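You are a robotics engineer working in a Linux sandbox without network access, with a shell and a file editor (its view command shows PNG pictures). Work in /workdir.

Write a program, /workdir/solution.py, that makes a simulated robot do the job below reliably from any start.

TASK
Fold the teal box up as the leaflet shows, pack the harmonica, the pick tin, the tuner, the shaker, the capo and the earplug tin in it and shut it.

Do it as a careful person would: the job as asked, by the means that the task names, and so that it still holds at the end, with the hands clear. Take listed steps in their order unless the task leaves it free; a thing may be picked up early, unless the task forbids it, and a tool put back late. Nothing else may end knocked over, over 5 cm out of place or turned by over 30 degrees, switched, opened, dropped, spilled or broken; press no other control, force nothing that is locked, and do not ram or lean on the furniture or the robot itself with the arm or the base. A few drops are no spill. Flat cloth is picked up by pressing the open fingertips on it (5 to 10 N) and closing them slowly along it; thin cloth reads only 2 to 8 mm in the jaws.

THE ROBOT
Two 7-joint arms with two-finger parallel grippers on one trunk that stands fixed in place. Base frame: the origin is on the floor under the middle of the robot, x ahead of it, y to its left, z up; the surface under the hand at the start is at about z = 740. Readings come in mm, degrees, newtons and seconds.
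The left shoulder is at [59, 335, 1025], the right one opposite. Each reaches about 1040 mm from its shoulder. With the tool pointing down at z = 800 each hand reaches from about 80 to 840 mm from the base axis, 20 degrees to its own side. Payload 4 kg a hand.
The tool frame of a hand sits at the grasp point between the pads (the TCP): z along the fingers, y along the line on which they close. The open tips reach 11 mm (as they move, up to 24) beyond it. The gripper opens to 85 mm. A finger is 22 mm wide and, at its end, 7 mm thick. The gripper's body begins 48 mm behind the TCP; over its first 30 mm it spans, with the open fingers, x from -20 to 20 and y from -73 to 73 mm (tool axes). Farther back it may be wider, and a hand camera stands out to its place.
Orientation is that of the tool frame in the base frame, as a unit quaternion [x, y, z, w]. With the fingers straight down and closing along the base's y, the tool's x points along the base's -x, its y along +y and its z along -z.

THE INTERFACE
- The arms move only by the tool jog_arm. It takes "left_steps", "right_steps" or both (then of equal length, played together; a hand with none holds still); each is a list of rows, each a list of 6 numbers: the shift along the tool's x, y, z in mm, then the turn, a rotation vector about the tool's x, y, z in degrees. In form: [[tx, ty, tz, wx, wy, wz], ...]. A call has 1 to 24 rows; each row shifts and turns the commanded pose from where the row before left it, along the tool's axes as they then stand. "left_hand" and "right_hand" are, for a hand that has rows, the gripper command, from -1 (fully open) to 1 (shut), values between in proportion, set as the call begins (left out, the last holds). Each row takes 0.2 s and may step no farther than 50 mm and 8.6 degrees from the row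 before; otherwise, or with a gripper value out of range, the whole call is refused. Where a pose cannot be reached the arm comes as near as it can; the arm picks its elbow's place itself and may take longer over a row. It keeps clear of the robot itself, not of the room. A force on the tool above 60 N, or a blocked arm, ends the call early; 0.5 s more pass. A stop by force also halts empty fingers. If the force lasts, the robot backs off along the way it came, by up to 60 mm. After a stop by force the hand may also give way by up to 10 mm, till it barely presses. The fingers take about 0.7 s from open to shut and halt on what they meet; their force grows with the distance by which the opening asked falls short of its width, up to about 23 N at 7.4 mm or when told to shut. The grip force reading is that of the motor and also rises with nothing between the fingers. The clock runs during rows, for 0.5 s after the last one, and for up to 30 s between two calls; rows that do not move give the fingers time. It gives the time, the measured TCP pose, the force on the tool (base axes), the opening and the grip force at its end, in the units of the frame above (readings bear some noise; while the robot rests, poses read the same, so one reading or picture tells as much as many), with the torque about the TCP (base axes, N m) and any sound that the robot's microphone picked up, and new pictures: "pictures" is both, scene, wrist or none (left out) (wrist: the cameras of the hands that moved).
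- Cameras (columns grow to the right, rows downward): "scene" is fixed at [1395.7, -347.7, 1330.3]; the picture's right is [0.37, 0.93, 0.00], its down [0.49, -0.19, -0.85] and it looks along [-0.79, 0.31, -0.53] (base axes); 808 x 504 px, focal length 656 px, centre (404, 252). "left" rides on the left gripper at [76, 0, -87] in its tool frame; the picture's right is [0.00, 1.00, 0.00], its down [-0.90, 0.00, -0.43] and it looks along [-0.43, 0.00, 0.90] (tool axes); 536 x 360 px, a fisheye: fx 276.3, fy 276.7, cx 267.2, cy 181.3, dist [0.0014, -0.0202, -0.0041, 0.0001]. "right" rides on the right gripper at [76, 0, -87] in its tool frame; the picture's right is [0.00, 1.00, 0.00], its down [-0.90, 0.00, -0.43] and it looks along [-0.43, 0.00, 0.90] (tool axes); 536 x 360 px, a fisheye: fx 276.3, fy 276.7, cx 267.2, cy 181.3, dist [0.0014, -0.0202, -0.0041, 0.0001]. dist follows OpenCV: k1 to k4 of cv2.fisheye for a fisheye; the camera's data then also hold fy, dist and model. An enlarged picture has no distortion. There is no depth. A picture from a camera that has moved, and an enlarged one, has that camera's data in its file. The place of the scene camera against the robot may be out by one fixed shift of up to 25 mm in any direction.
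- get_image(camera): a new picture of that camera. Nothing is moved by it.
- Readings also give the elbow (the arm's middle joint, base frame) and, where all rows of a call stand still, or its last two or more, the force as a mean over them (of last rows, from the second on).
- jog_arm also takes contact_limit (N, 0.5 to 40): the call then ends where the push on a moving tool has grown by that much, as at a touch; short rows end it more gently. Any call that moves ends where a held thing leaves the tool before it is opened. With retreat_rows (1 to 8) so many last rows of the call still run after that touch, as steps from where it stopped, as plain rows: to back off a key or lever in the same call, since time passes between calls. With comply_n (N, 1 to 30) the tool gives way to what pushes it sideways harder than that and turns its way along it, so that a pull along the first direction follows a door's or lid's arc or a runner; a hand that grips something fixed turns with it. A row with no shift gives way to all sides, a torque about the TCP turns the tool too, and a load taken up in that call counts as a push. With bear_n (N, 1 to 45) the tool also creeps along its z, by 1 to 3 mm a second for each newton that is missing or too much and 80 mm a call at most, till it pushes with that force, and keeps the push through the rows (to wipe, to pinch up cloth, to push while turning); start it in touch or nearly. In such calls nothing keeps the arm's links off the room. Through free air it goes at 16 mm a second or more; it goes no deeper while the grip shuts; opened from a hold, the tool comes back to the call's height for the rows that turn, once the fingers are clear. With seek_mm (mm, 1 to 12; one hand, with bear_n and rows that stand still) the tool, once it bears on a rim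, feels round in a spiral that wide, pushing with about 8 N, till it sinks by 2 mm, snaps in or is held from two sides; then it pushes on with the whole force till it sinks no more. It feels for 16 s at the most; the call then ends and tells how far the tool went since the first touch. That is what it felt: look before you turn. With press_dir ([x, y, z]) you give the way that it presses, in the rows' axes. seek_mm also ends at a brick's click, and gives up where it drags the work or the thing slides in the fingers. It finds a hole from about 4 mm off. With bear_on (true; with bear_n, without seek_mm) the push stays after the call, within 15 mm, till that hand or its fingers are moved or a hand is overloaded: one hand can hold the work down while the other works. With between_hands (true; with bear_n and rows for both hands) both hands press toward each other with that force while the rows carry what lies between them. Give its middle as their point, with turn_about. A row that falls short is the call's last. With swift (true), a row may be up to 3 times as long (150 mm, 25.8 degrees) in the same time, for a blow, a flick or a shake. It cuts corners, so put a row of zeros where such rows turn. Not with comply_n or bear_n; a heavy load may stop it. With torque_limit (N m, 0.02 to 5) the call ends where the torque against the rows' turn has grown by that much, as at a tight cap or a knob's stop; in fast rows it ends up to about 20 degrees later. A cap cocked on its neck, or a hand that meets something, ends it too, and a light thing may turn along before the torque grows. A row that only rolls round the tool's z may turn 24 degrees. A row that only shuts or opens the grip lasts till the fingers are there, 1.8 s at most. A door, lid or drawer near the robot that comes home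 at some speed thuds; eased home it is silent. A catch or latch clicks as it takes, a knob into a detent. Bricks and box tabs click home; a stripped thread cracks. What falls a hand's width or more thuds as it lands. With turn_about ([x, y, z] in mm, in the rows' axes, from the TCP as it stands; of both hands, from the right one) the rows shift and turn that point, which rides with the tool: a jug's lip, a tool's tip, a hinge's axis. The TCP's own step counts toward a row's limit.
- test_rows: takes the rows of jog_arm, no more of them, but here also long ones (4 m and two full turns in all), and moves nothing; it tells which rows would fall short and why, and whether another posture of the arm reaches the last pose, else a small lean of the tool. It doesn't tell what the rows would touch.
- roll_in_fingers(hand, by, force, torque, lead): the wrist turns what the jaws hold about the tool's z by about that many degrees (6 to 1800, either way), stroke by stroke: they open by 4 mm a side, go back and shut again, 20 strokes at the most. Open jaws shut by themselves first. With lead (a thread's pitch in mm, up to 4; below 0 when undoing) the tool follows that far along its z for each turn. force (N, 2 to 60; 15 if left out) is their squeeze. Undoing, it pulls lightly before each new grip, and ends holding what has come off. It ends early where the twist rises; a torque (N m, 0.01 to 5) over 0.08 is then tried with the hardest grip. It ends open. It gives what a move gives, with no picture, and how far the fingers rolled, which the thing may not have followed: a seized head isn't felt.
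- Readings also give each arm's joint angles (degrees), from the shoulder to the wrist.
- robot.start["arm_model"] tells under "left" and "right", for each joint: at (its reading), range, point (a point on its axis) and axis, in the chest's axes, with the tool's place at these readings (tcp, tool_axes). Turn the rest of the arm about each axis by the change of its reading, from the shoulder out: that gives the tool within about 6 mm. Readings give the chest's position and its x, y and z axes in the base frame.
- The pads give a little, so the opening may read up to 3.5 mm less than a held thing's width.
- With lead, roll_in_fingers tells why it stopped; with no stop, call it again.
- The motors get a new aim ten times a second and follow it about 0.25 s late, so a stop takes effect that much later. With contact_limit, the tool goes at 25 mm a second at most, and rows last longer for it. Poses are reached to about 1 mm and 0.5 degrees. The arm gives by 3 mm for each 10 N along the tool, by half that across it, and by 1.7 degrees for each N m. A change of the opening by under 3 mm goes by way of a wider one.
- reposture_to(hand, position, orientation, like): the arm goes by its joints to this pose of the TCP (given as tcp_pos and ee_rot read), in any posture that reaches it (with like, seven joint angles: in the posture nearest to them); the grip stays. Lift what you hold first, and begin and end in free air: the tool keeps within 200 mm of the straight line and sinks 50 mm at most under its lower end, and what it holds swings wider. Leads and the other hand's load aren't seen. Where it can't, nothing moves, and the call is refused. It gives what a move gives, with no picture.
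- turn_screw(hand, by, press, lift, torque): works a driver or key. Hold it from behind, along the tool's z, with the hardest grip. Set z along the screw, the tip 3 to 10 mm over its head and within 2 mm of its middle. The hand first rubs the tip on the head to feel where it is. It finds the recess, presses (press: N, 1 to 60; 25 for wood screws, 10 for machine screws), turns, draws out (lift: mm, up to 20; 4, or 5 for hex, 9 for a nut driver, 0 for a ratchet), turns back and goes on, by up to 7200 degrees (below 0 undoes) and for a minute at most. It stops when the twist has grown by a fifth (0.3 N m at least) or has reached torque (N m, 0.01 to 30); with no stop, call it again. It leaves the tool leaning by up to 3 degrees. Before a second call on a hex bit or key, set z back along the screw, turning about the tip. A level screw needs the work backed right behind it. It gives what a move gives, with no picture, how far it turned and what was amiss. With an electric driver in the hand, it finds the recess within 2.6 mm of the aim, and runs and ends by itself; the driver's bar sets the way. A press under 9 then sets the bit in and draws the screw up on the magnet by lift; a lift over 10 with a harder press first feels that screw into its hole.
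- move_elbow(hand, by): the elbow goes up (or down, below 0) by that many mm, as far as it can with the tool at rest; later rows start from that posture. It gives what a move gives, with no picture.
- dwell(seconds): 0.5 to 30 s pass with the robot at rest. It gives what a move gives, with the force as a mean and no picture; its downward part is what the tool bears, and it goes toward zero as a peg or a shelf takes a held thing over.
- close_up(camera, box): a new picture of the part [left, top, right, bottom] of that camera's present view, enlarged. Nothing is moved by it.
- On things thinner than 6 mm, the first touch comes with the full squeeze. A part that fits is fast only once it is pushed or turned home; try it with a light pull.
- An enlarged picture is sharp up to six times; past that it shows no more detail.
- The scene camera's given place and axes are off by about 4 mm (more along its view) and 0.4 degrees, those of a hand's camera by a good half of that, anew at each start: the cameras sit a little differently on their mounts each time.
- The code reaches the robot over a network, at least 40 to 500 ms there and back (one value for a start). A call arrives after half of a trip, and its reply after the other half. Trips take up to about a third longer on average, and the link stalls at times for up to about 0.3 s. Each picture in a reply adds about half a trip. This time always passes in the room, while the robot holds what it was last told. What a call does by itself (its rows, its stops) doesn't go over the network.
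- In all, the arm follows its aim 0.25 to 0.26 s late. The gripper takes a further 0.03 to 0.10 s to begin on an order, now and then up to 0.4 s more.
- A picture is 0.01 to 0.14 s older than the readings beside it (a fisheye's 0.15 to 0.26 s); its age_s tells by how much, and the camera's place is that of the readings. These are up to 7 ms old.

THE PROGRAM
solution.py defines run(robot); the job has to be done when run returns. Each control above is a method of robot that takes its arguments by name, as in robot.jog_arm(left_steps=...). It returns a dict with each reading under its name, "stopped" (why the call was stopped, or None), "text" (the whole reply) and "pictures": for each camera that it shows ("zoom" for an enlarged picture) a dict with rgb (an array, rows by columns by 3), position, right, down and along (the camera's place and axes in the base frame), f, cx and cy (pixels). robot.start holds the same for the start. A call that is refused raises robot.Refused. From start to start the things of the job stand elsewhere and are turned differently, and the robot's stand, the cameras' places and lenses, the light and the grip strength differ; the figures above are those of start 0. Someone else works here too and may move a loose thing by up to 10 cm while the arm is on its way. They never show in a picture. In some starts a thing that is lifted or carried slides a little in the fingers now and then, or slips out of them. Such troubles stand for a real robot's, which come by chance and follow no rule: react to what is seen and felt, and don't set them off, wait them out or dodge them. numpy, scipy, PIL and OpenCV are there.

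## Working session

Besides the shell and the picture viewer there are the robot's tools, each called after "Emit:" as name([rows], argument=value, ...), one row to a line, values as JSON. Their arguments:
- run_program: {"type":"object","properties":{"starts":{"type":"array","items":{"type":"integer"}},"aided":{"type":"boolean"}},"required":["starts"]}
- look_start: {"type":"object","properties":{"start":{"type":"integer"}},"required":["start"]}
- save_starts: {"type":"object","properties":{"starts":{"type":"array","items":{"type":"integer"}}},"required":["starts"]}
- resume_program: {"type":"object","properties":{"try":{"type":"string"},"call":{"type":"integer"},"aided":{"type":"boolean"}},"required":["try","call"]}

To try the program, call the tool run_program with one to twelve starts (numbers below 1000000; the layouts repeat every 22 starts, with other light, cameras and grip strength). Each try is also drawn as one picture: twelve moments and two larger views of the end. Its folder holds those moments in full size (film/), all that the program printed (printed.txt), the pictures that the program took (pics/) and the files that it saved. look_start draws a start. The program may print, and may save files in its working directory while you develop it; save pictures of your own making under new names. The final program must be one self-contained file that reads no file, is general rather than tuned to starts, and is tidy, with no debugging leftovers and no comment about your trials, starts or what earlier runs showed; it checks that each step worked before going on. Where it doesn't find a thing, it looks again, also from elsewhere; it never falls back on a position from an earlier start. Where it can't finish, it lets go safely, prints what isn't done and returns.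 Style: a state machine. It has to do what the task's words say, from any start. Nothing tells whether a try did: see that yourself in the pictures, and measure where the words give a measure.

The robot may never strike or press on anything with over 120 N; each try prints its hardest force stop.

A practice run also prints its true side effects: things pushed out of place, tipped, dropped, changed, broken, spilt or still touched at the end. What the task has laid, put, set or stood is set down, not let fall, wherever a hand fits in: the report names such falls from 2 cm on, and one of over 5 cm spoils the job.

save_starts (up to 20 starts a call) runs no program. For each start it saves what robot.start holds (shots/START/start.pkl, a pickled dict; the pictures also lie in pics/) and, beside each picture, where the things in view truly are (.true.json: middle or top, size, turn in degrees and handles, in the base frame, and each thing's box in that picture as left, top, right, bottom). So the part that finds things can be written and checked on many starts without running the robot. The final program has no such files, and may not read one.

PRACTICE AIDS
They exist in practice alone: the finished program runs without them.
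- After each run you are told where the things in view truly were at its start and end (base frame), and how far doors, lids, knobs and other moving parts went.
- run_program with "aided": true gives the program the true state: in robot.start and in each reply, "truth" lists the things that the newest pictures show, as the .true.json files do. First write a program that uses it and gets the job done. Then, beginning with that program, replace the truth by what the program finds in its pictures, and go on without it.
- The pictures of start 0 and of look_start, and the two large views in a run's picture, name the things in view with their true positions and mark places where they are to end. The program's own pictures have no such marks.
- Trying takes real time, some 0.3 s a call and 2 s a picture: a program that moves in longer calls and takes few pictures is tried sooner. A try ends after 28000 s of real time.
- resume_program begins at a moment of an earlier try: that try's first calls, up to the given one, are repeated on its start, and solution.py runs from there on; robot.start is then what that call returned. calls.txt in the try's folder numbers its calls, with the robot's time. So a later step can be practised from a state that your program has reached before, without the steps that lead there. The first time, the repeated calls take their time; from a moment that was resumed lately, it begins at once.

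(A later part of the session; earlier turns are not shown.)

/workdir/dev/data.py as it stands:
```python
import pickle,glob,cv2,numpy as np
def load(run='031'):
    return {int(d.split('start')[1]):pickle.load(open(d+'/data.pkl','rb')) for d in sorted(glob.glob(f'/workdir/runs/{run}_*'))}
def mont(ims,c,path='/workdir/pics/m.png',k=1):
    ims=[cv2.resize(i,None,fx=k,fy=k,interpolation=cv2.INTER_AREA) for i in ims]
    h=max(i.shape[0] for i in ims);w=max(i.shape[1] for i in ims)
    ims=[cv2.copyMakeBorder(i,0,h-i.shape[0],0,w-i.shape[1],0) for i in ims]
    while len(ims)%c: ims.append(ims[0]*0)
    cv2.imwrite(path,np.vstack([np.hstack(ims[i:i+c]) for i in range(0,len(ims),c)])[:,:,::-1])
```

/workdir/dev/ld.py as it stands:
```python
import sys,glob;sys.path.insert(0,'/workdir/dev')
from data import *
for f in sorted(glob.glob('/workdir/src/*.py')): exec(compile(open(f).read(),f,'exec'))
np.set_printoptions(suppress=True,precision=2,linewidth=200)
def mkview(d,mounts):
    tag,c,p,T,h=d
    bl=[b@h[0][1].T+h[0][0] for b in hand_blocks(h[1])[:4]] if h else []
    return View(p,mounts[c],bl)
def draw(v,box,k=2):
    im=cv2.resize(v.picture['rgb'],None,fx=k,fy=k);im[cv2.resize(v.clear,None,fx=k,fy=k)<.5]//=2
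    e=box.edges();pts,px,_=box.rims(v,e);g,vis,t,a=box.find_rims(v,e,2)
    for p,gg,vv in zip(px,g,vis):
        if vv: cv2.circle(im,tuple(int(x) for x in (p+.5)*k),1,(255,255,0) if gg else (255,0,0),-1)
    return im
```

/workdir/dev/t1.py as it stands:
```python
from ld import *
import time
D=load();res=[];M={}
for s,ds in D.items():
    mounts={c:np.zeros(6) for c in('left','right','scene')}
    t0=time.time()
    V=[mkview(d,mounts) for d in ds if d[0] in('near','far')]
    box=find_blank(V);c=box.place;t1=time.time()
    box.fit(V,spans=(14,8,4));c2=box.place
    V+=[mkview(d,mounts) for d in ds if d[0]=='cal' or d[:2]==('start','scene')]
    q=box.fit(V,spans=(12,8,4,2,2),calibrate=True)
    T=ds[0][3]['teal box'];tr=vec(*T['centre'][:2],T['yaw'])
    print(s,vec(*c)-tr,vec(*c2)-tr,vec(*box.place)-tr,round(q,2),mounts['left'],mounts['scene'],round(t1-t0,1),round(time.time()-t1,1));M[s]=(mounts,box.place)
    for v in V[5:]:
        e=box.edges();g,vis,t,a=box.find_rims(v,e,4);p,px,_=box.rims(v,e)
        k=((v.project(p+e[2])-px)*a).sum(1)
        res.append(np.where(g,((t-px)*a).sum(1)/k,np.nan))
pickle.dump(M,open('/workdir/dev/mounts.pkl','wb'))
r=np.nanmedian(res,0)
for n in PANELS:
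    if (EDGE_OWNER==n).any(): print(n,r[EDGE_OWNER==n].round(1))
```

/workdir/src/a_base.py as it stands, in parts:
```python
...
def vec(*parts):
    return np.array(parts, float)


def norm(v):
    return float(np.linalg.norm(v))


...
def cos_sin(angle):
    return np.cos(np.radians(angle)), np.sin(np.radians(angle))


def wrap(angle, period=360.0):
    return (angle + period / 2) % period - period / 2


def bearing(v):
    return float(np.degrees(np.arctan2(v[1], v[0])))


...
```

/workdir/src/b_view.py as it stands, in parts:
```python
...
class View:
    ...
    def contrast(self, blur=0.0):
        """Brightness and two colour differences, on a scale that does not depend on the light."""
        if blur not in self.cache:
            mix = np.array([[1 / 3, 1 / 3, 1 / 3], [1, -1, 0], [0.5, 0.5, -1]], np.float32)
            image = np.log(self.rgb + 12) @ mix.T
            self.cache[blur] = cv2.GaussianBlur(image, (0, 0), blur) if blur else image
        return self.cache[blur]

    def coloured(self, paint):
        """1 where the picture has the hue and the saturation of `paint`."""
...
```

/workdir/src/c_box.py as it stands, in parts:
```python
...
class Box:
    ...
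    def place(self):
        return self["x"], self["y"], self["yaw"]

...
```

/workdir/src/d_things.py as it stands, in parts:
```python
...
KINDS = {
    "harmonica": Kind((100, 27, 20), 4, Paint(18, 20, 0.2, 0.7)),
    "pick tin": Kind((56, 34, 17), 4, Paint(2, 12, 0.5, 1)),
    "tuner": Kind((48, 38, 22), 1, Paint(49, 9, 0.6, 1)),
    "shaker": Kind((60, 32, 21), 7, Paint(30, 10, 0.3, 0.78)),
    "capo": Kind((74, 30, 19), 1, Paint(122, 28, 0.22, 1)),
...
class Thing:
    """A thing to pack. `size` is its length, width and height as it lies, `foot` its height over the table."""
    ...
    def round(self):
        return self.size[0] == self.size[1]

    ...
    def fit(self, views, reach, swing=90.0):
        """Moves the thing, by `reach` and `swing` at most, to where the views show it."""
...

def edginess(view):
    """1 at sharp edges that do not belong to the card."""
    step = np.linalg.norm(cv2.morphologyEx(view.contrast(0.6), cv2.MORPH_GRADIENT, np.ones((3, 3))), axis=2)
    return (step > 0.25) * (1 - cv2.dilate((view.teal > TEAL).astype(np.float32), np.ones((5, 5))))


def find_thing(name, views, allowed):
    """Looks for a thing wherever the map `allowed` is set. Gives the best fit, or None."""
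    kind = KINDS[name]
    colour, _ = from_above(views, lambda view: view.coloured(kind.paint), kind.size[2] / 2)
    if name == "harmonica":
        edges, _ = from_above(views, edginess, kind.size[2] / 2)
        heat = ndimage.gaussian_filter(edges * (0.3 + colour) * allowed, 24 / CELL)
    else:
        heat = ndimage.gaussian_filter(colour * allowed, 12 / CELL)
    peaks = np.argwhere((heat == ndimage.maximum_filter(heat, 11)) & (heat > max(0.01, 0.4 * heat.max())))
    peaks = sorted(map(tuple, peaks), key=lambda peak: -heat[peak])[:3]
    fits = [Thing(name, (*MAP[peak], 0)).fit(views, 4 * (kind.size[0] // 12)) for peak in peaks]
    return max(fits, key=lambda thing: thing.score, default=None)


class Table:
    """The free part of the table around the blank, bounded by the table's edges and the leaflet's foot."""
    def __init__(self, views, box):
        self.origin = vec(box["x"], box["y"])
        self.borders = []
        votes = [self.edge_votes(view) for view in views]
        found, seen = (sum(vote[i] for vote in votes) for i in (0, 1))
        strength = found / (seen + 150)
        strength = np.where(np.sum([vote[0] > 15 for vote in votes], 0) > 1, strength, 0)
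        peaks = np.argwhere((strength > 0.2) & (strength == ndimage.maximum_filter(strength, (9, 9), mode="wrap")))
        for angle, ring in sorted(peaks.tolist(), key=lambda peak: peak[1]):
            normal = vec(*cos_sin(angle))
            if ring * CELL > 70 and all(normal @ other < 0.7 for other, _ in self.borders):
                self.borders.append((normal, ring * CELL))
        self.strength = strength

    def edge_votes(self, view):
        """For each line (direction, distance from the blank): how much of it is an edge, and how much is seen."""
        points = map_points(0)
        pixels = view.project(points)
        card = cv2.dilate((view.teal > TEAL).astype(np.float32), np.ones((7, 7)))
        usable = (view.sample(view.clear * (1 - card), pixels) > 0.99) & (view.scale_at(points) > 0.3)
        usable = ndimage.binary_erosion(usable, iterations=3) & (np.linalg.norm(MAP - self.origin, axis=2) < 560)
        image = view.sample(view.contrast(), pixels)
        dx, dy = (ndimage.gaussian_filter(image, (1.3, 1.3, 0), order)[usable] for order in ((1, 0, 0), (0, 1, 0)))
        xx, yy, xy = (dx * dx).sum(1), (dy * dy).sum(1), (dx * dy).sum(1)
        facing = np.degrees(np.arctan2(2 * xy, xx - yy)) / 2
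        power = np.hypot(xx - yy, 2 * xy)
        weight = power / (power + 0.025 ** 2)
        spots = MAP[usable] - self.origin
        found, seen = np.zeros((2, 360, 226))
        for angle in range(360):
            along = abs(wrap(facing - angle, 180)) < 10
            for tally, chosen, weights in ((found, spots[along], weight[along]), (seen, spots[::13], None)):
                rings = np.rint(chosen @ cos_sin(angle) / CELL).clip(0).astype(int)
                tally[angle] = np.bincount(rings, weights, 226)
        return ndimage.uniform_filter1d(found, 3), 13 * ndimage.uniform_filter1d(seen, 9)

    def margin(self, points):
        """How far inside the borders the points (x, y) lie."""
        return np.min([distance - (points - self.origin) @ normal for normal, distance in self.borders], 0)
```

View /workdir/pics/m.png

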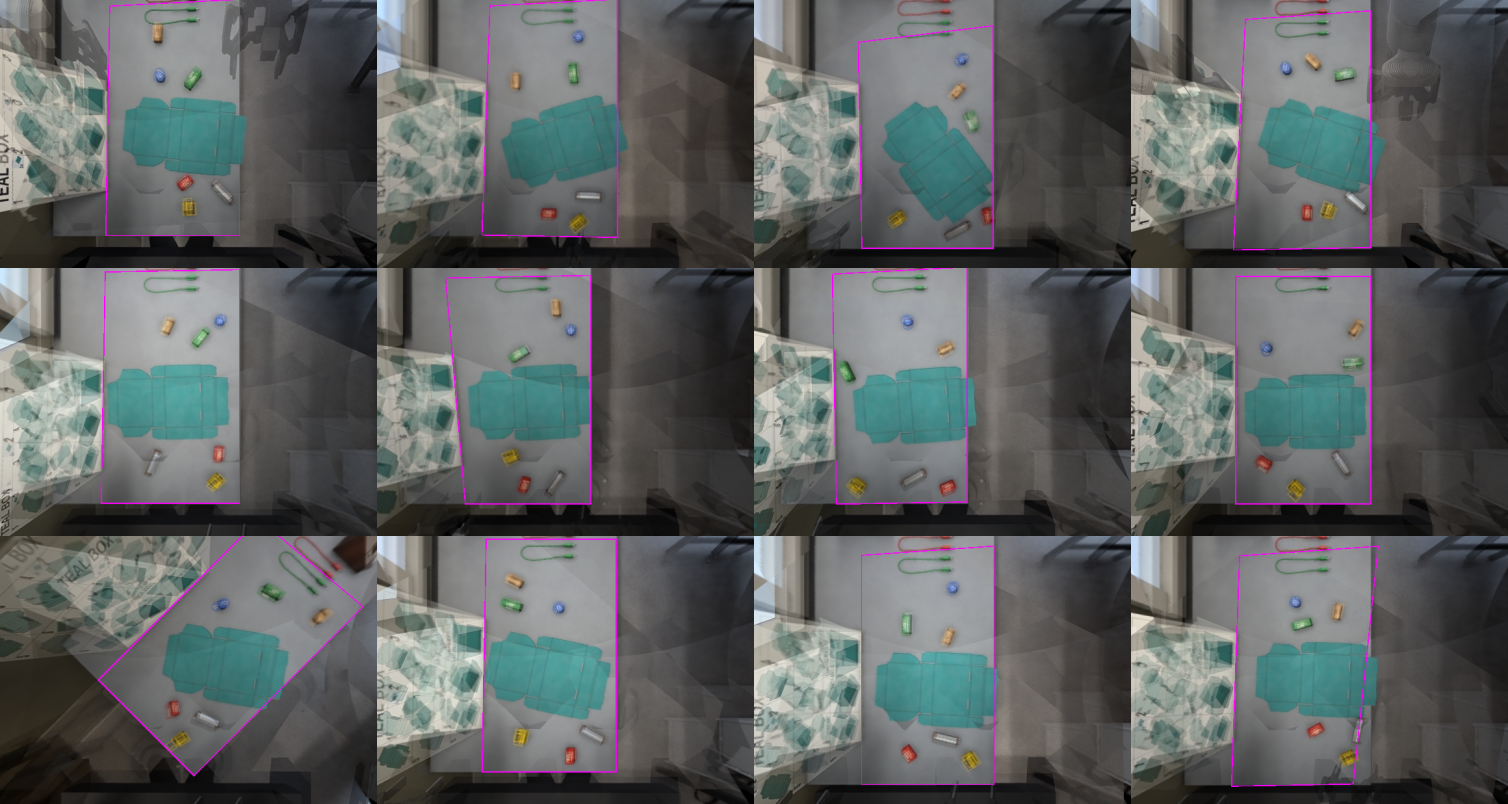

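```bash
cd /workdir; python3 - <<'EOF'
s=open('src/d_things.py').read()
a=s.index("        peaks = np.argwhere((strength > 0.2)");b=s.index("    def edge_votes")
s=s[:a]+'''        peaks = np.argwhere((strength > 0.13) & (strength == ndimage.maximum_filter(strength, 9, mode="wrap")))
        for angle, ring in sorted(peaks.tolist(), key=lambda peak: peak[1]):
            normal, rival = vec(*cos_sin(angle)), strength[abs(wrap(np.arange(360) - angle)) < 45].max()
            if (ring * CELL > 70 and strength[angle, ring] > 0.65 * rival
                    and all(normal @ other < 0.7 for other, _ in self.borders)):
                self.borders.append((normal, ring * CELL))

'''+s[b:]
a=s.index("def edginess");b=s.index("def find_thing")
s=s[:a]+'''def edginess(view):
    """1 at sharp edges away from the card and from anything brightly painted."""
    step = np.linalg.norm(cv2.morphologyEx(view.contrast(0.6), cv2.MORPH_GRADIENT, np.ones((3, 3))), axis=2)
    painted = (view.teal > TEAL) + sum(view.coloured(KINDS[name].paint) for name in ("pick tin", "tuner", "capo"))
    return (step > 0.25) * (cv2.blur(painted, (7, 7)) < 0.06).astype(np.float32)


'''+s[b:]
open('src/d_things.py','w').write(s)
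EOF
cat > dev/t2.py <<'EOF'
from ld import *
import time
D=load();M=pickle.load(open('/workdir/dev/mounts.pkl','rb'));ims=[]
rng=np.random.default_rng(0)
def err(th,T):
    e=th.place-vec(*T[th.name]['centre'][:2],T[th.name]['yaw']);e[2]=0 if th.round else wrap(e[2],180);return f'{th.name[:4]} {norm(e[:2]):.1f} {e[2]:.0f} {th.score:.2f} |'
for s,ds in D.items():
    mounts,pl=M[s];box=Box(*pl)
    V=[mkview(d,mounts) for d in ds if d[0] in('near','far') or d[:2]==('start','scene')]
    tb=Table(V,box)
    m=tb.margin(MAP);T=ds[6][3];al=m>8
    for n in list(KINDS)[1:]: al&=np.linalg.norm(MAP-T[n]['centre'][:2],axis=2)>KINDS[n].size[0]/2+10
    print(s,[(round(bearing(n)),d) for n,d in tb.borders],err(find_thing('harmonica',V,al),T))
    o=''
    for n in KINDS:
        for d in [d for d in ds if d[0]=='hover '+n][-1:]:
            T=d[3];v=mkview(d,mounts);th=Thing(n,vec(*T[n]['centre'][:2],T[n]['yaw'])+rng.uniform(-6,6,3)).fit([v],12,18);o+=err(th,T)
            th.place[:2]+=(35,35);o+=f'{th.fit([v],12,18).score:.2f}| '
    print('   ',o)
EOF
cd dev; python3 t2.py
```

```text
22 [(-90, 152.5), (89, 355.0), (180, 380.0), (3, 520.0)] harm 1.1 -0 0.47 |
    harm 0.4 0 0.41 |0.24| pick 1.2 0 0.79 |0.24| tune 1.2 1 0.84 |0.15| shak 0.4 -0 0.77 |0.12| capo 0.6 -1 0.73 |0.21| earp 0.9 0 0.84 |0.09| 
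23 [(-90, 147.5), (88, 360.0), (179, 377.5), (3, 527.5)] harm 4.0 -0 0.36 |
    harm 0.6 -0 0.36 |0.18| pick 0.7 1 0.74 |0.17| tune 0.9 0 0.82 |0.25| shak 0.8 1 0.71 |0.05| capo 1.3 0 0.58 |0.13| earp 1.5 0 0.74 |0.13| 
27 [(-90, 182.5), (180, 287.5), (91, 327.5), (7, 542.5)] harm 1.5 -1 0.39 |
    harm 1.4 1 0.36 |0.06| pick 1.4 0 0.83 |0.14| tune 0.7 -0 0.85 |0.25| shak 1.1 0 0.72 |0.10| capo 1.1 0 0.78 |0.29| earp 1.7 0 0.74 |0.04| 
30 [(-90, 132.5), (87, 375.0), (-179, 380.0), (4, 522.5)] harm 2.5 0 0.40 |
    harm 0.3 -1 0.40 |0.17| pick 0.3 0 0.84 |0.15| tune 0.2 1 0.82 |0.22| shak 1.1 -0 0.73 |0.34| capo 0.6 1 0.56 |0.10| earp 1.4 0 0.84 |0.05| 
31 [(-90, 215.0), (89, 310.0), (180, 390.0), (-2, 467.5)] harm 1.4 -1 0.47 |
    harm 1.2 -0 0.37 |0.18| pick 1.7 0 0.83 |0.13| tune 1.9 -0 0.84 |0.24| shak 0.4 0 0.76 |0.11| capo 2.1 0 0.57 |0.14| earp 1.4 0 0.73 |0.05| 
33 [(-90, 175.0), (95, 340.0), (180, 390.0), (1, 485.0)] harm 1.1 0 0.51 |
    harm 1.4 -0 0.50 |0.14| pick 0.7 -0 0.85 |0.14| tune 6.1 0 0.85 |0.13| shak 1.9 0 0.78 |0.14| capo 0.6 -1 0.78 |0.14| earp 1.1 0 0.77 |0.08| 
35 [(-90, 142.5), (91, 367.5), (-179, 375.0), (-1, 492.5)] harm 1.1 0 0.48 |
    harm 0.8 0 0.39 |0.17| pick 0.4 -0 0.76 |0.18| 
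37 [(-90, 192.5), (90, 327.5), (180, 355.0), (0, 520.0)] harm 1.8 1 0.44 |
    harm 0.9 -0 0.46 |0.08| pick 1.6 -1 0.81 |0.37| tune 0.4 -0 0.84 |0.33| shak 0.8 0 0.76 |0.09| capo 0.4 -0 0.80 |0.12| earp 1.1 0 0.72 |0.10| 
38 [(-135, 167.5), (45, 352.5), (-45, 395.0), (135, 420.0)] harm 2.5 0 0.43 |
    harm 1.7 1 0.35 |0.17| pick 1.7 -1 0.84 |0.20| tune 1.4 1 0.84 |0.21| shak 0.9 0 0.75 |0.10| capo 0.8 0 0.61 |0.25| earp 0.6 0 0.82 |0.09| 
39 [(-90, 207.5), (89, 302.5), (180, 362.5), (-2, 497.5)] harm 3.9 -0 0.42 |
    harm 1.1 -1 0.43 |0.21| pick 0.7 0 0.84 |0.13| tune 1.2 -0 0.81 |0.17| shak 0.9 0 0.67 |0.32| capo 1.2 -0 0.60 |0.23| earp 0.8 0 0.82 |0.06| 
40 [(-90, 162.5), (90, 347.5), (180, 365.0), (4, 540.0)] harm 2.2 0 0.45 |
    harm 2.7 0 0.49 |0.23| pick 1.8 -0 0.84 |0.39| tune 0.5 1 0.85 |0.32| shak 1.0 -0 0.74 |0.12| capo 1.3 0 0.66 |0.12| earp 1.0 0 0.81 |0.05| 
43 [(-90, 147.5), (88, 372.5), (-179, 402.5), (3, 415.0)] harm 1.6 1 0.43 |
    harm 1.8 1 0.54 |0.05| pick 1.3 0 0.82 |0.29| tune 0.8 0 0.84 |0.20| shak 0.8 -0 0.77 |0.08| capo 0.8 0 0.76 |0.11| earp 0.8 0 0.81 |0.06| 
```

```bash
cd /workdir
cat > dev/pack.py <<'EOF'
import numpy as np,itertools
from scipy.optimize import linprog
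rng=np.random.default_rng(1)
S={'H':(100,27),'P':(56,34),'T':(48,38),'S':(60,32),'C':(74,30),'E':(39,39)};N=list(S)
def shapes(n,rot,ax):
    h=np.array(S[n][::-1] if rot else S[n])/2
    f=np.array([11.,11.]);f[ax]=h[ax]+10
    w=np.array([13.,13.]);w[ax]=h[ax]+14
    return h,f,w
best=[]
for it in range(9000):
    rot=rng.integers(0,2,6);ax=np.array([1-r if n in'HC' or (n!='E' and rng.random()<.6) else (r if n!='E' else rng.integers(2)) for n,r in zip(N,rot)])
    sh=[shapes(n,r,a) for n,r,a in zip(N,rot,ax)];P=rng.uniform(-1,1,(6,2))*(65,40);last=-99
    for k in range(6):
        A=[];b=[]
        def con(co,rhs,m=1):
            r=np.zeros(13);r[12]=m
            for i,v in co: r[i]=v
            A.append(r);b.append(rhs)
        for i in range(6):
            h,f,w=sh[i]
            for d,(lo,hi),(wl,wh) in((0,(-83,83),(-95,95)),(1,(-51,55),(-63.5,66.7))):
                con([(2*i+d,1)],hi-h[d],.3);con([(2*i+d,-1)],-lo-h[d],.3);con([(2*i+d,1)],wh-w[d]);con([(2*i+d,-1)],-wl-w[d])
            for j in range(i):
                for a,c,e in((0,0,2),(0,1,0),(1,0,0)):
                    s=sh[i][a]+sh[j][c]+e;D=P[i]-P[j];d=np.argmax(abs(D)-s);g=np.sign(D[d]) or 1
                    con([(2*i+d,-g),(2*j+d,g)],-s[d])
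        r=linprog(-np.eye(13)[12],A,b,bounds=(None,None));P=r.x[:12].reshape(6,2);m=r.x[12]
        if m<last+.01 or (k>=1 and m<-9): break
        last=m
    best.append((m,sum(a==r and n!='E' for n,r,a in zip(N,rot,ax)),[(n,*P[i].round(1).tolist(),int(rot[i]*90),'uv'[ax[i]]) for i,n in enumerate(N)]))
best.sort(key=lambda b:-b[0])
for k in range(4):
    for b in [b for b in best if b[1]==k][:2]: print(round(b[0],1),b[1],b[2])
EOF
timeout 500 python3 dev/pack.py
```

```text
-1.4 0 [('H', 30.3, -1.4, 90, 'u'), ('P', -65.4, -23.4, 90, 'u'), ('T', -15.8, -31.9, 0, 'v'), ('S', -53.4, 29.2, 0, 'v'), ('C', 67.4, -14.4, 90, 'u'), ('E', -3.3, 27.7, 90, 'v')]
-2.1 0 [('H', 27.7, 0.6, 90, 'u'), ('P', 66.1, 27.6, 90, 'u'), ('T', -64.1, -27.6, 90, 'u'), ('S', -53.6, 20.3, 0, 'v'), ('C', -8.7, -14.6, 90, 'u'), ('E', 64.1, -27.8, 90, 'v')]
0.7 1 [('H', -66.8, 2.0, 90, 'u'), ('P', 20.0, -31.8, 0, 'v'), ('T', -26.5, 32.7, 0, 'v'), ('S', 66.8, -18.8, 90, 'v'), ('C', 37.2, 37.0, 0, 'v'), ('E', -31.0, -29.3, 0, 'v')]
-0.0 1 [('H', -11.5, -1.0, 90, 'u'), ('P', -55.0, -32.5, 0, 'v'), ('T', 64.0, 14.5, 90, 'v'), ('S', -51.0, 24.5, 90, 'u'), ('C', 41.0, -34.5, 0, 'v'), ('E', 23.5, 33.2, 0, 'v')]
-0.6 2 [('H', -33.2, 37.7, 0, 'v'), ('P', 44.2, -22.1, 90, 'v'), ('T', 42.2, 34.3, 0, 'v'), ('S', -12.2, -35.2, 0, 'u'), ('C', -66.6, -14.2, 90, 'u'), ('E', -3.3, 1.7, 0, 'u')]
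-0.6 2 [('H', 27.6, 37.7, 0, 'v'), ('P', -51.8, 36.3, 0, 'v'), ('T', 9.6, -26.1, 90, 'v'), ('S', -26.8, -20.1, 90, 'v'), ('C', 53.0, -14.2, 90, 'u'), ('E', -63.7, -30.6, 90, 'v')]
-2.3 3 [('H', -31.5, 5.7, 90, 'u'), ('P', 55.3, 35.7, 0, 'u'), ('T', 51.3, -1.0, 0, 'u'), ('S', 49.3, -35.7, 0, 'u'), ('C', 4.7, 10.0, 90, 'u'), ('E', -64.2, -32.2, 90, 'v')]
-2.4 3 [('H', -23.3, -1.7, 90, 'u'), ('P', 14.8, -23.7, 90, 'v'), ('T', 21.8, 36.7, 0, 'u'), ('S', -67.7, 24.9, 90, 'v'), ('C', 68.4, -14.7, 90, 'u'), ('E', -63.9, -32.2, 90, 'u')]
```

```bash
cd /workdir; python3 - <<'EOF'
s=open('dev/pack.py').read()
s=s.replace("h[ax]+10","h[ax]+9").replace("h[ax]+14","h[ax]+11").replace("last=-99","last=-99;od=rng.permutation(6)")
s=s.replace("((0,0,2),(0,1,0),(1,0,0))","((0,0,0),(0,1,0) if od[j]>od[i] else (1,0,0))").replace("'uv'[ax[i]])","'uv'[ax[i]],int(od[i]))").replace(",.3)",",.1)").replace("m<-9","m<-3").replace("9000","25000").replace("rng(1)","rng(int(sys.argv[1]))").replace("import numpy","import sys,numpy")
open('dev/pack.py','w').write(s)
EOF
timeout 550 python3 dev/pack.py 1 > /tmp/p1 & timeout 550 python3 dev/pack.py 2; wait; cat /tmp/p1
```

```text
2.6 0 [('H', 67.9, 1.9, 90, 'u', 5), ('P', -20.8, -32.9, 0, 'v', 3), ('T', -24.8, 14.7, 0, 'v', 1), ('S', 26.8, 20.9, 90, 'u', 4), ('C', -66.4, -13.7, 90, 'u', 0), ('E', 29.3, -31.2, 90, 'u', 2)]
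2.2 0 [('H', 18.1, -0.8, 90, 'u', 3), ('P', -64.8, 9.9, 90, 'u', 0), ('T', -21.6, 9.9, 0, 'v', 4), ('S', 58.8, -20.8, 90, 'u', 2), ('C', -34.6, -35.3, 0, 'v', 1), ('E', 62.3, 30.9, 0, 'u', 5)]
4.6 1 [('H', -65.9, -0.5, 90, 'u', 2), ('P', 57.4, -22.5, 90, 'u', 1), ('T', 16.8, 19.7, 90, 'v', 5), ('S', -22.8, 16.7, 90, 'u', 4), ('C', -10.8, -32.9, 0, 'v', 0), ('E', 59.9, 29.6, 0, 'u', 3)]
3.9 1 [('H', -32.6, -35.1, 0, 'v', 2), ('P', 12.3, 10.2, 90, 'u', 1), ('T', 61.1, -26.6, 90, 'u', 3), ('S', -50.1, -1.8, 0, 'u', 5), ('C', -45.6, 33.1, 0, 'v', 4), ('E', 61.6, 32.3, 90, 'v', 0)]
3.1 2 [('H', -67.4, -0.7, 90, 'u', 4), ('P', 30.6, 20.6, 90, 'u', 0), ('T', -22.4, 32.4, 0, 'u', 1), ('S', 66.7, 22.6, 90, 'v', 3), ('C', 28.2, -34.4, 0, 'v', 2), ('E', -31.4, -29.9, 0, 'v', 5)]
3.1 2 [('H', 67.4, -0.7, 90, 'u', 3), ('P', 22.9, 30.4, 0, 'v', 1), ('T', -63.7, 28.6, 90, 'v', 4), ('S', -25.6, 22.6, 90, 'v', 2), ('C', -45.7, -34.4, 0, 'v', 0), ('E', 13.9, -29.9, 90, 'v', 5)]
3.1 3 [('H', 67.0, -0.7, 90, 'u', 2), ('P', 22.4, -33.7, 0, 'u', 1), ('T', 13.4, 16.6, 90, 'v', 0), ('S', -66.7, -19.4, 90, 'v', 5), ('C', -45.7, 37.6, 0, 'v', 3), ('E', -28.1, -29.9, 90, 'v', 4)]
1.6 3 [('H', 28.3, -0.8, 90, 'u', 1), ('P', -3.8, 17.8, 90, 'v', 2), ('T', -63.8, -26.8, 90, 'v', 4), ('S', -52.4, 23.8, 0, 'u', 0), ('C', 67.4, -13.8, 90, 'u', 5), ('E', -23.7, -31.3, 0, 'u', 3)]
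3.6 0 [('H', 66.9, -0.6, 90, 'u', 1), ('P', -63.4, -22.6, 90, 'u', 0), ('T', 23.8, -29.9, 0, 'v', 2), ('S', 24.8, 22.7, 90, 'u', 3), ('C', -31.8, 24.0, 0, 'v', 4), ('E', -23.3, -29.4, 0, 'v', 5)]
2.6 0 [('H', 17.3, -0.7, 90, 'u', 3), ('P', 59.4, 18.9, 90, 'u', 0), ('T', -22.8, 10.7, 0, 'v', 5), ('S', -65.4, 12.7, 90, 'u', 2), ('C', -45.7, -34.9, 0, 'v', 1), ('E', 61.9, -31.2, 90, 'u', 4)]
3.6 1 [('H', 15.3, -0.6, 90, 'u', 5), ('P', -27.8, -20.9, 90, 'v', 2), ('T', 56.4, 33.0, 0, 'v', 1), ('S', -64.4, -20.6, 90, 'u', 0), ('C', -45.6, 37.0, 0, 'v', 4), ('E', 60.9, -31.1, 90, 'u', 3)]
3.1 1 [('H', -32.7, -35.9, 0, 'v', 0), ('P', -63.9, 8.7, 90, 'u', 3), ('T', 58.7, 10.4, 0, 'v', 1), ('S', -26.5, 19.7, 90, 'v', 5), ('C', 7.6, 17.7, 90, 'u', 4), ('E', 48.9, -31.2, 90, 'u', 2)]
4.0 2 [('H', 20.0, -0.6, 90, 'u', 3), ('P', -23.5, -22.6, 90, 'u', 4), ('T', -63.6, -24.5, 90, 'v', 5), ('S', 66.6, -18.5, 90, 'v', 1), ('C', -45.6, 27.6, 0, 'v', 0), ('E', 57.0, 35.1, 90, 'u', 2)]
3.1 2 [('H', 60.7, -0.7, 90, 'u', 0), ('P', -12.9, 20.6, 90, 'u', 1), ('T', -56.9, -31.7, 0, 'u', 3), ('S', 23.2, 22.6, 90, 'v', 4), ('C', 7.1, -34.4, 0, 'v', 5), ('E', -61.4, 9.9, 90, 'u', 2)]
3.1 3 [('H', 54.0, -0.7, 90, 'u', 1), ('P', -65.7, 20.6, 90, 'v', 2), ('T', 18.4, -25.4, 90, 'v', 5), ('S', -29.6, 22.6, 90, 'v', 4), ('C', -45.7, -34.4, 0, 'v', 0), ('E', 8.9, 30.1, 0, 'u', 3)]
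1.9 3 [('H', -32.8, -37.1, 0, 'v', 5), ('P', -54.1, 4.4, 0, 'u', 4), ('T', 58.1, 35.1, 0, 'u', 2), ('S', 49.1, -34.8, 0, 'u', 3), ('C', -45.8, 38.8, 0, 'v', 0), ('E', 12.6, 2.6, 0, 'u', 1)]
```

```bash
cd /workdir; ls; wc -l src/*.py; cat src/a_base.py src/b_view.py
```

```text
__pycache__
dev
pics
runs
shots
solution.py
src
start0
   94 src/a_base.py
   98 src/b_view.py
  216 src/c_box.py
  155 src/d_things.py
  122 src/e_arm.py
  685 total
"""Folds the teal box, packs six small things in it and shuts it.

Lengths are in mm, angles in degrees, forces in N. The box frame has its origin on the table under
the middle of the box's floor: u runs across the box, v toward the lid and w up.
"""
import itertools
from collections import namedtuple

import cv2
import numpy as np
from scipy import ndimage
from scipy.spatial.transform import Rotation

TABLE = 740.0
X, Y, Z = np.eye(3)


class Failed(Exception):
    """A step did not have the effect that it should have had."""


# ---------------------------------------------------------------- geometry

def vec(*parts):
    return np.array(parts, float)


def norm(v):
    return float(np.linalg.norm(v))


def unit(v):
    return np.asarray(v, float) / norm(v)


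def cos_sin(angle):
    return np.cos(np.radians(angle)), np.sin(np.radians(angle))


def wrap(angle, period=360.0):
    return (angle + period / 2) % period - period / 2


def bearing(v):
    return float(np.degrees(np.arctan2(v[1], v[0])))


def turned(rotvec):
    return Rotation.from_rotvec(rotvec, degrees=True).as_matrix()


def rotvec_of(matrix):
    return Rotation.from_matrix(matrix).as_rotvec(degrees=True)


def pointing(heading, lean=0.0, toward=0.0):
    """Tool axes: fingers down, camera on the side `heading`, body leant over to the side `toward`."""
    return turned(turned(toward * Z) @ Y * lean) @ turned(heading * Z) @ np.diag([1.0, -1.0, -1.0])


def tip_length(opening):
    """How far the fingertips reach beyond the TCP."""
    return float(np.interp(opening, [0, 20, 43, 65, 85], [24, 23.6, 21.5, 17.3, 11]))


TIP = (0, 0, tip_length(0))
Pose = namedtuple("Pose", "place axes")


def pose_at(point, axes, part=TIP):
    """The pose of the TCP that brings `part`, a point in tool axes, to `point`."""
    return Pose(np.asarray(point, float) - axes @ vec(*part), axes)


def shifted(pose, shift):
    return Pose(pose.place + shift, pose.axes)


def rectangle(length, width):
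    return np.array([(1, 1), (-1, 1), (-1, -1), (1, -1)]) * vec(length, width) / 2


def laid(outline, x, y, yaw):
    """A flat outline, turned by yaw and moved to (x, y)."""
    c, s = cos_sin(yaw)
    return np.asarray(outline, float) @ np.array([[c, s], [-s, c]]) + (x, y)


def gap_between(a, b):
    """The gap between two convex outlines along their best parting line; below 0 if they overlap."""
    edges = np.vstack([a - np.roll(a, 1, 0), b - np.roll(b, 1, 0)])
    normals = edges[:, ::-1] * (1, -1) / np.linalg.norm(edges, axis=1, keepdims=True)
    pa, pb = a @ normals.T, b @ normals.T
    return float(np.maximum(pa.min(0) - pb.max(0), pb.min(0) - pa.max(0)).max())
# ---------------------------------------------------------------- pictures

def corners_of(*ranges):
    return np.array(list(itertools.product(*ranges)), float)


def hand_blocks(opening):
    """Blocks, in tool axes, that enclose a hand: the fingers, their links, the body and the camera."""
    half, tip = opening / 2, tip_length(opening)
    blocks = []
    for s in (1, -1):
        blocks.append(corners_of((-13, 13), (s * (half - 2), s * (half + 12)), (tip + 2, tip - 45)))
        blocks.append(np.vstack([corners_of((-20, 20), (s * (half - 2), s * (half + 30)), [tip - 38]),
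                                 corners_of((-20, 20), (0, s * 76), [-62])]))
    return blocks + [corners_of((-55, 48), (-48, 48), (-80, -330)), corners_of((0, 100), (-50, 50), (-82, -172))]


class View:
    """A picture with its camera. `mount` is the camera's offset (shift, turn) from its given place."""

    def __init__(self, picture, mount, blocks):
        self.picture, self.mount = picture, mount
        self.position = vec(*picture["position"])
        self.axes = np.array([picture[key] for key in ("right", "down", "along")], float)
        rgb = picture["rgb"].astype(np.float32)
        grey = rgb[(np.ptp(rgb, axis=2) < 0.25 * rgb.max(2)) & (rgb.max(2) > 50)]
        if len(grey) > 2000:
            rgb /= np.median(grey / grey.mean(1, keepdims=True), 0)
        self.rgb = rgb
        self.teal = (rgb[..., 1:].min(2) - rgb[..., 0]) / (rgb.max(2) + rgb[..., 0] + 12)
        self.clear = self.unhidden(blocks)
        self.cache = {}

    def unhidden(self, blocks):
        """1 where the picture shows the room, 0 where it shows the robot or lies outside the lens."""
        hidden = cv2.erode((self.picture["rgb"].max(2) < 3).astype(np.uint8), np.ones((5, 5)))
        hidden = cv2.dilate(hidden, np.ones((13, 13)))
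        for block in blocks:
            points = np.vstack([k * block[:, None] + (1 - k) * block for k in (0.25, 0.5)]).reshape(-1, 3)
            points = points[(points - self.position) @ self.axes[2] > 10]
            if len(points) > 2:
                cv2.fillConvexPoly(hidden, cv2.convexHull(self.project(points).clip(-9e3, 9e3).astype(np.int32)), 1)
        hidden[:2] = hidden[-2:] = hidden[:, :2] = hidden[:, -2:] = 1
        return 1 - hidden.astype(np.float32)

    def project(self, points):
        p = self.picture
        local = ((points - self.position) @ self.axes.T - self.mount[:3]) @ turned(self.mount[3:])
        if p.get("model") == "fisheye":
            radius = np.hypot(local[..., 0], local[..., 1]) + 1e-9
            angle = np.arctan2(radius, local[..., 2])
            scale = angle * np.polyval([*p["dist"][::-1], 1], angle ** 2) / radius
        else:
            scale = 1 / np.maximum(local[..., 2], 1)
        return local[..., :2] * scale[..., None] * (p["f"], p.get("fy", p["f"])) + (p["cx"] - 0.5, p["cy"] - 0.5)

    def scale_at(self, points):
        """Pixels per mm."""
        return self.picture["f"] / np.linalg.norm(points - self.position, axis=-1)

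    @staticmethod
    def sample(image, pixels):
        rows = pixels.reshape(-1, pixels.shape[-2], 2).astype(np.float32)
        return cv2.remap(image, rows, None, cv2.INTER_LINEAR).reshape(pixels.shape[:-1] + image.shape[2:])

    def contrast(self, blur=0.0):
        """Brightness and two colour differences, on a scale that does not depend on the light."""
        if blur not in self.cache:
            mix = np.array([[1 / 3, 1 / 3, 1 / 3], [1, -1, 0], [0.5, 0.5, -1]], np.float32)
            image = np.log(self.rgb + 12) @ mix.T
            self.cache[blur] = cv2.GaussianBlur(image, (0, 0), blur) if blur else image
        return self.cache[blur]

    def coloured(self, paint):
        """1 where the picture has the hue and the saturation of `paint`."""
        if paint not in self.cache:
            hue, saturation, value = cv2.split(cv2.cvtColor(cv2.GaussianBlur(self.rgb, (0, 0), 0.6), cv2.COLOR_RGB2HSV))
            fits = (abs(wrap(hue - paint.hue)) < paint.spread) & (value > 18)
            self.cache[paint] = (fits & (saturation > paint.palest) & (saturation <= paint.deepest)).astype(np.float32)
        return self.cache[paint]


CELL = 2.5
MAP = np.stack([*np.meshgrid(np.arange(120, 1150, CELL), np.arange(-750, 700, CELL), indexing="ij")], -1)


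def map_points(height):
    return np.dstack([MAP, np.full(MAP.shape[:2], TABLE + height)])


def from_above(views, feature, height):
    """The mean of a feature over the views, on the map of a level plane; also, where any view sees it."""
    total = seen = 0
    for view in views:
        pixels = view.project(map_points(height))
        clear = view.sample(view.clear, pixels)
        total, seen = total + clear * view.sample(feature(view), pixels), seen + clear
    return total / np.maximum(seen, 1), seen > 0.5
```

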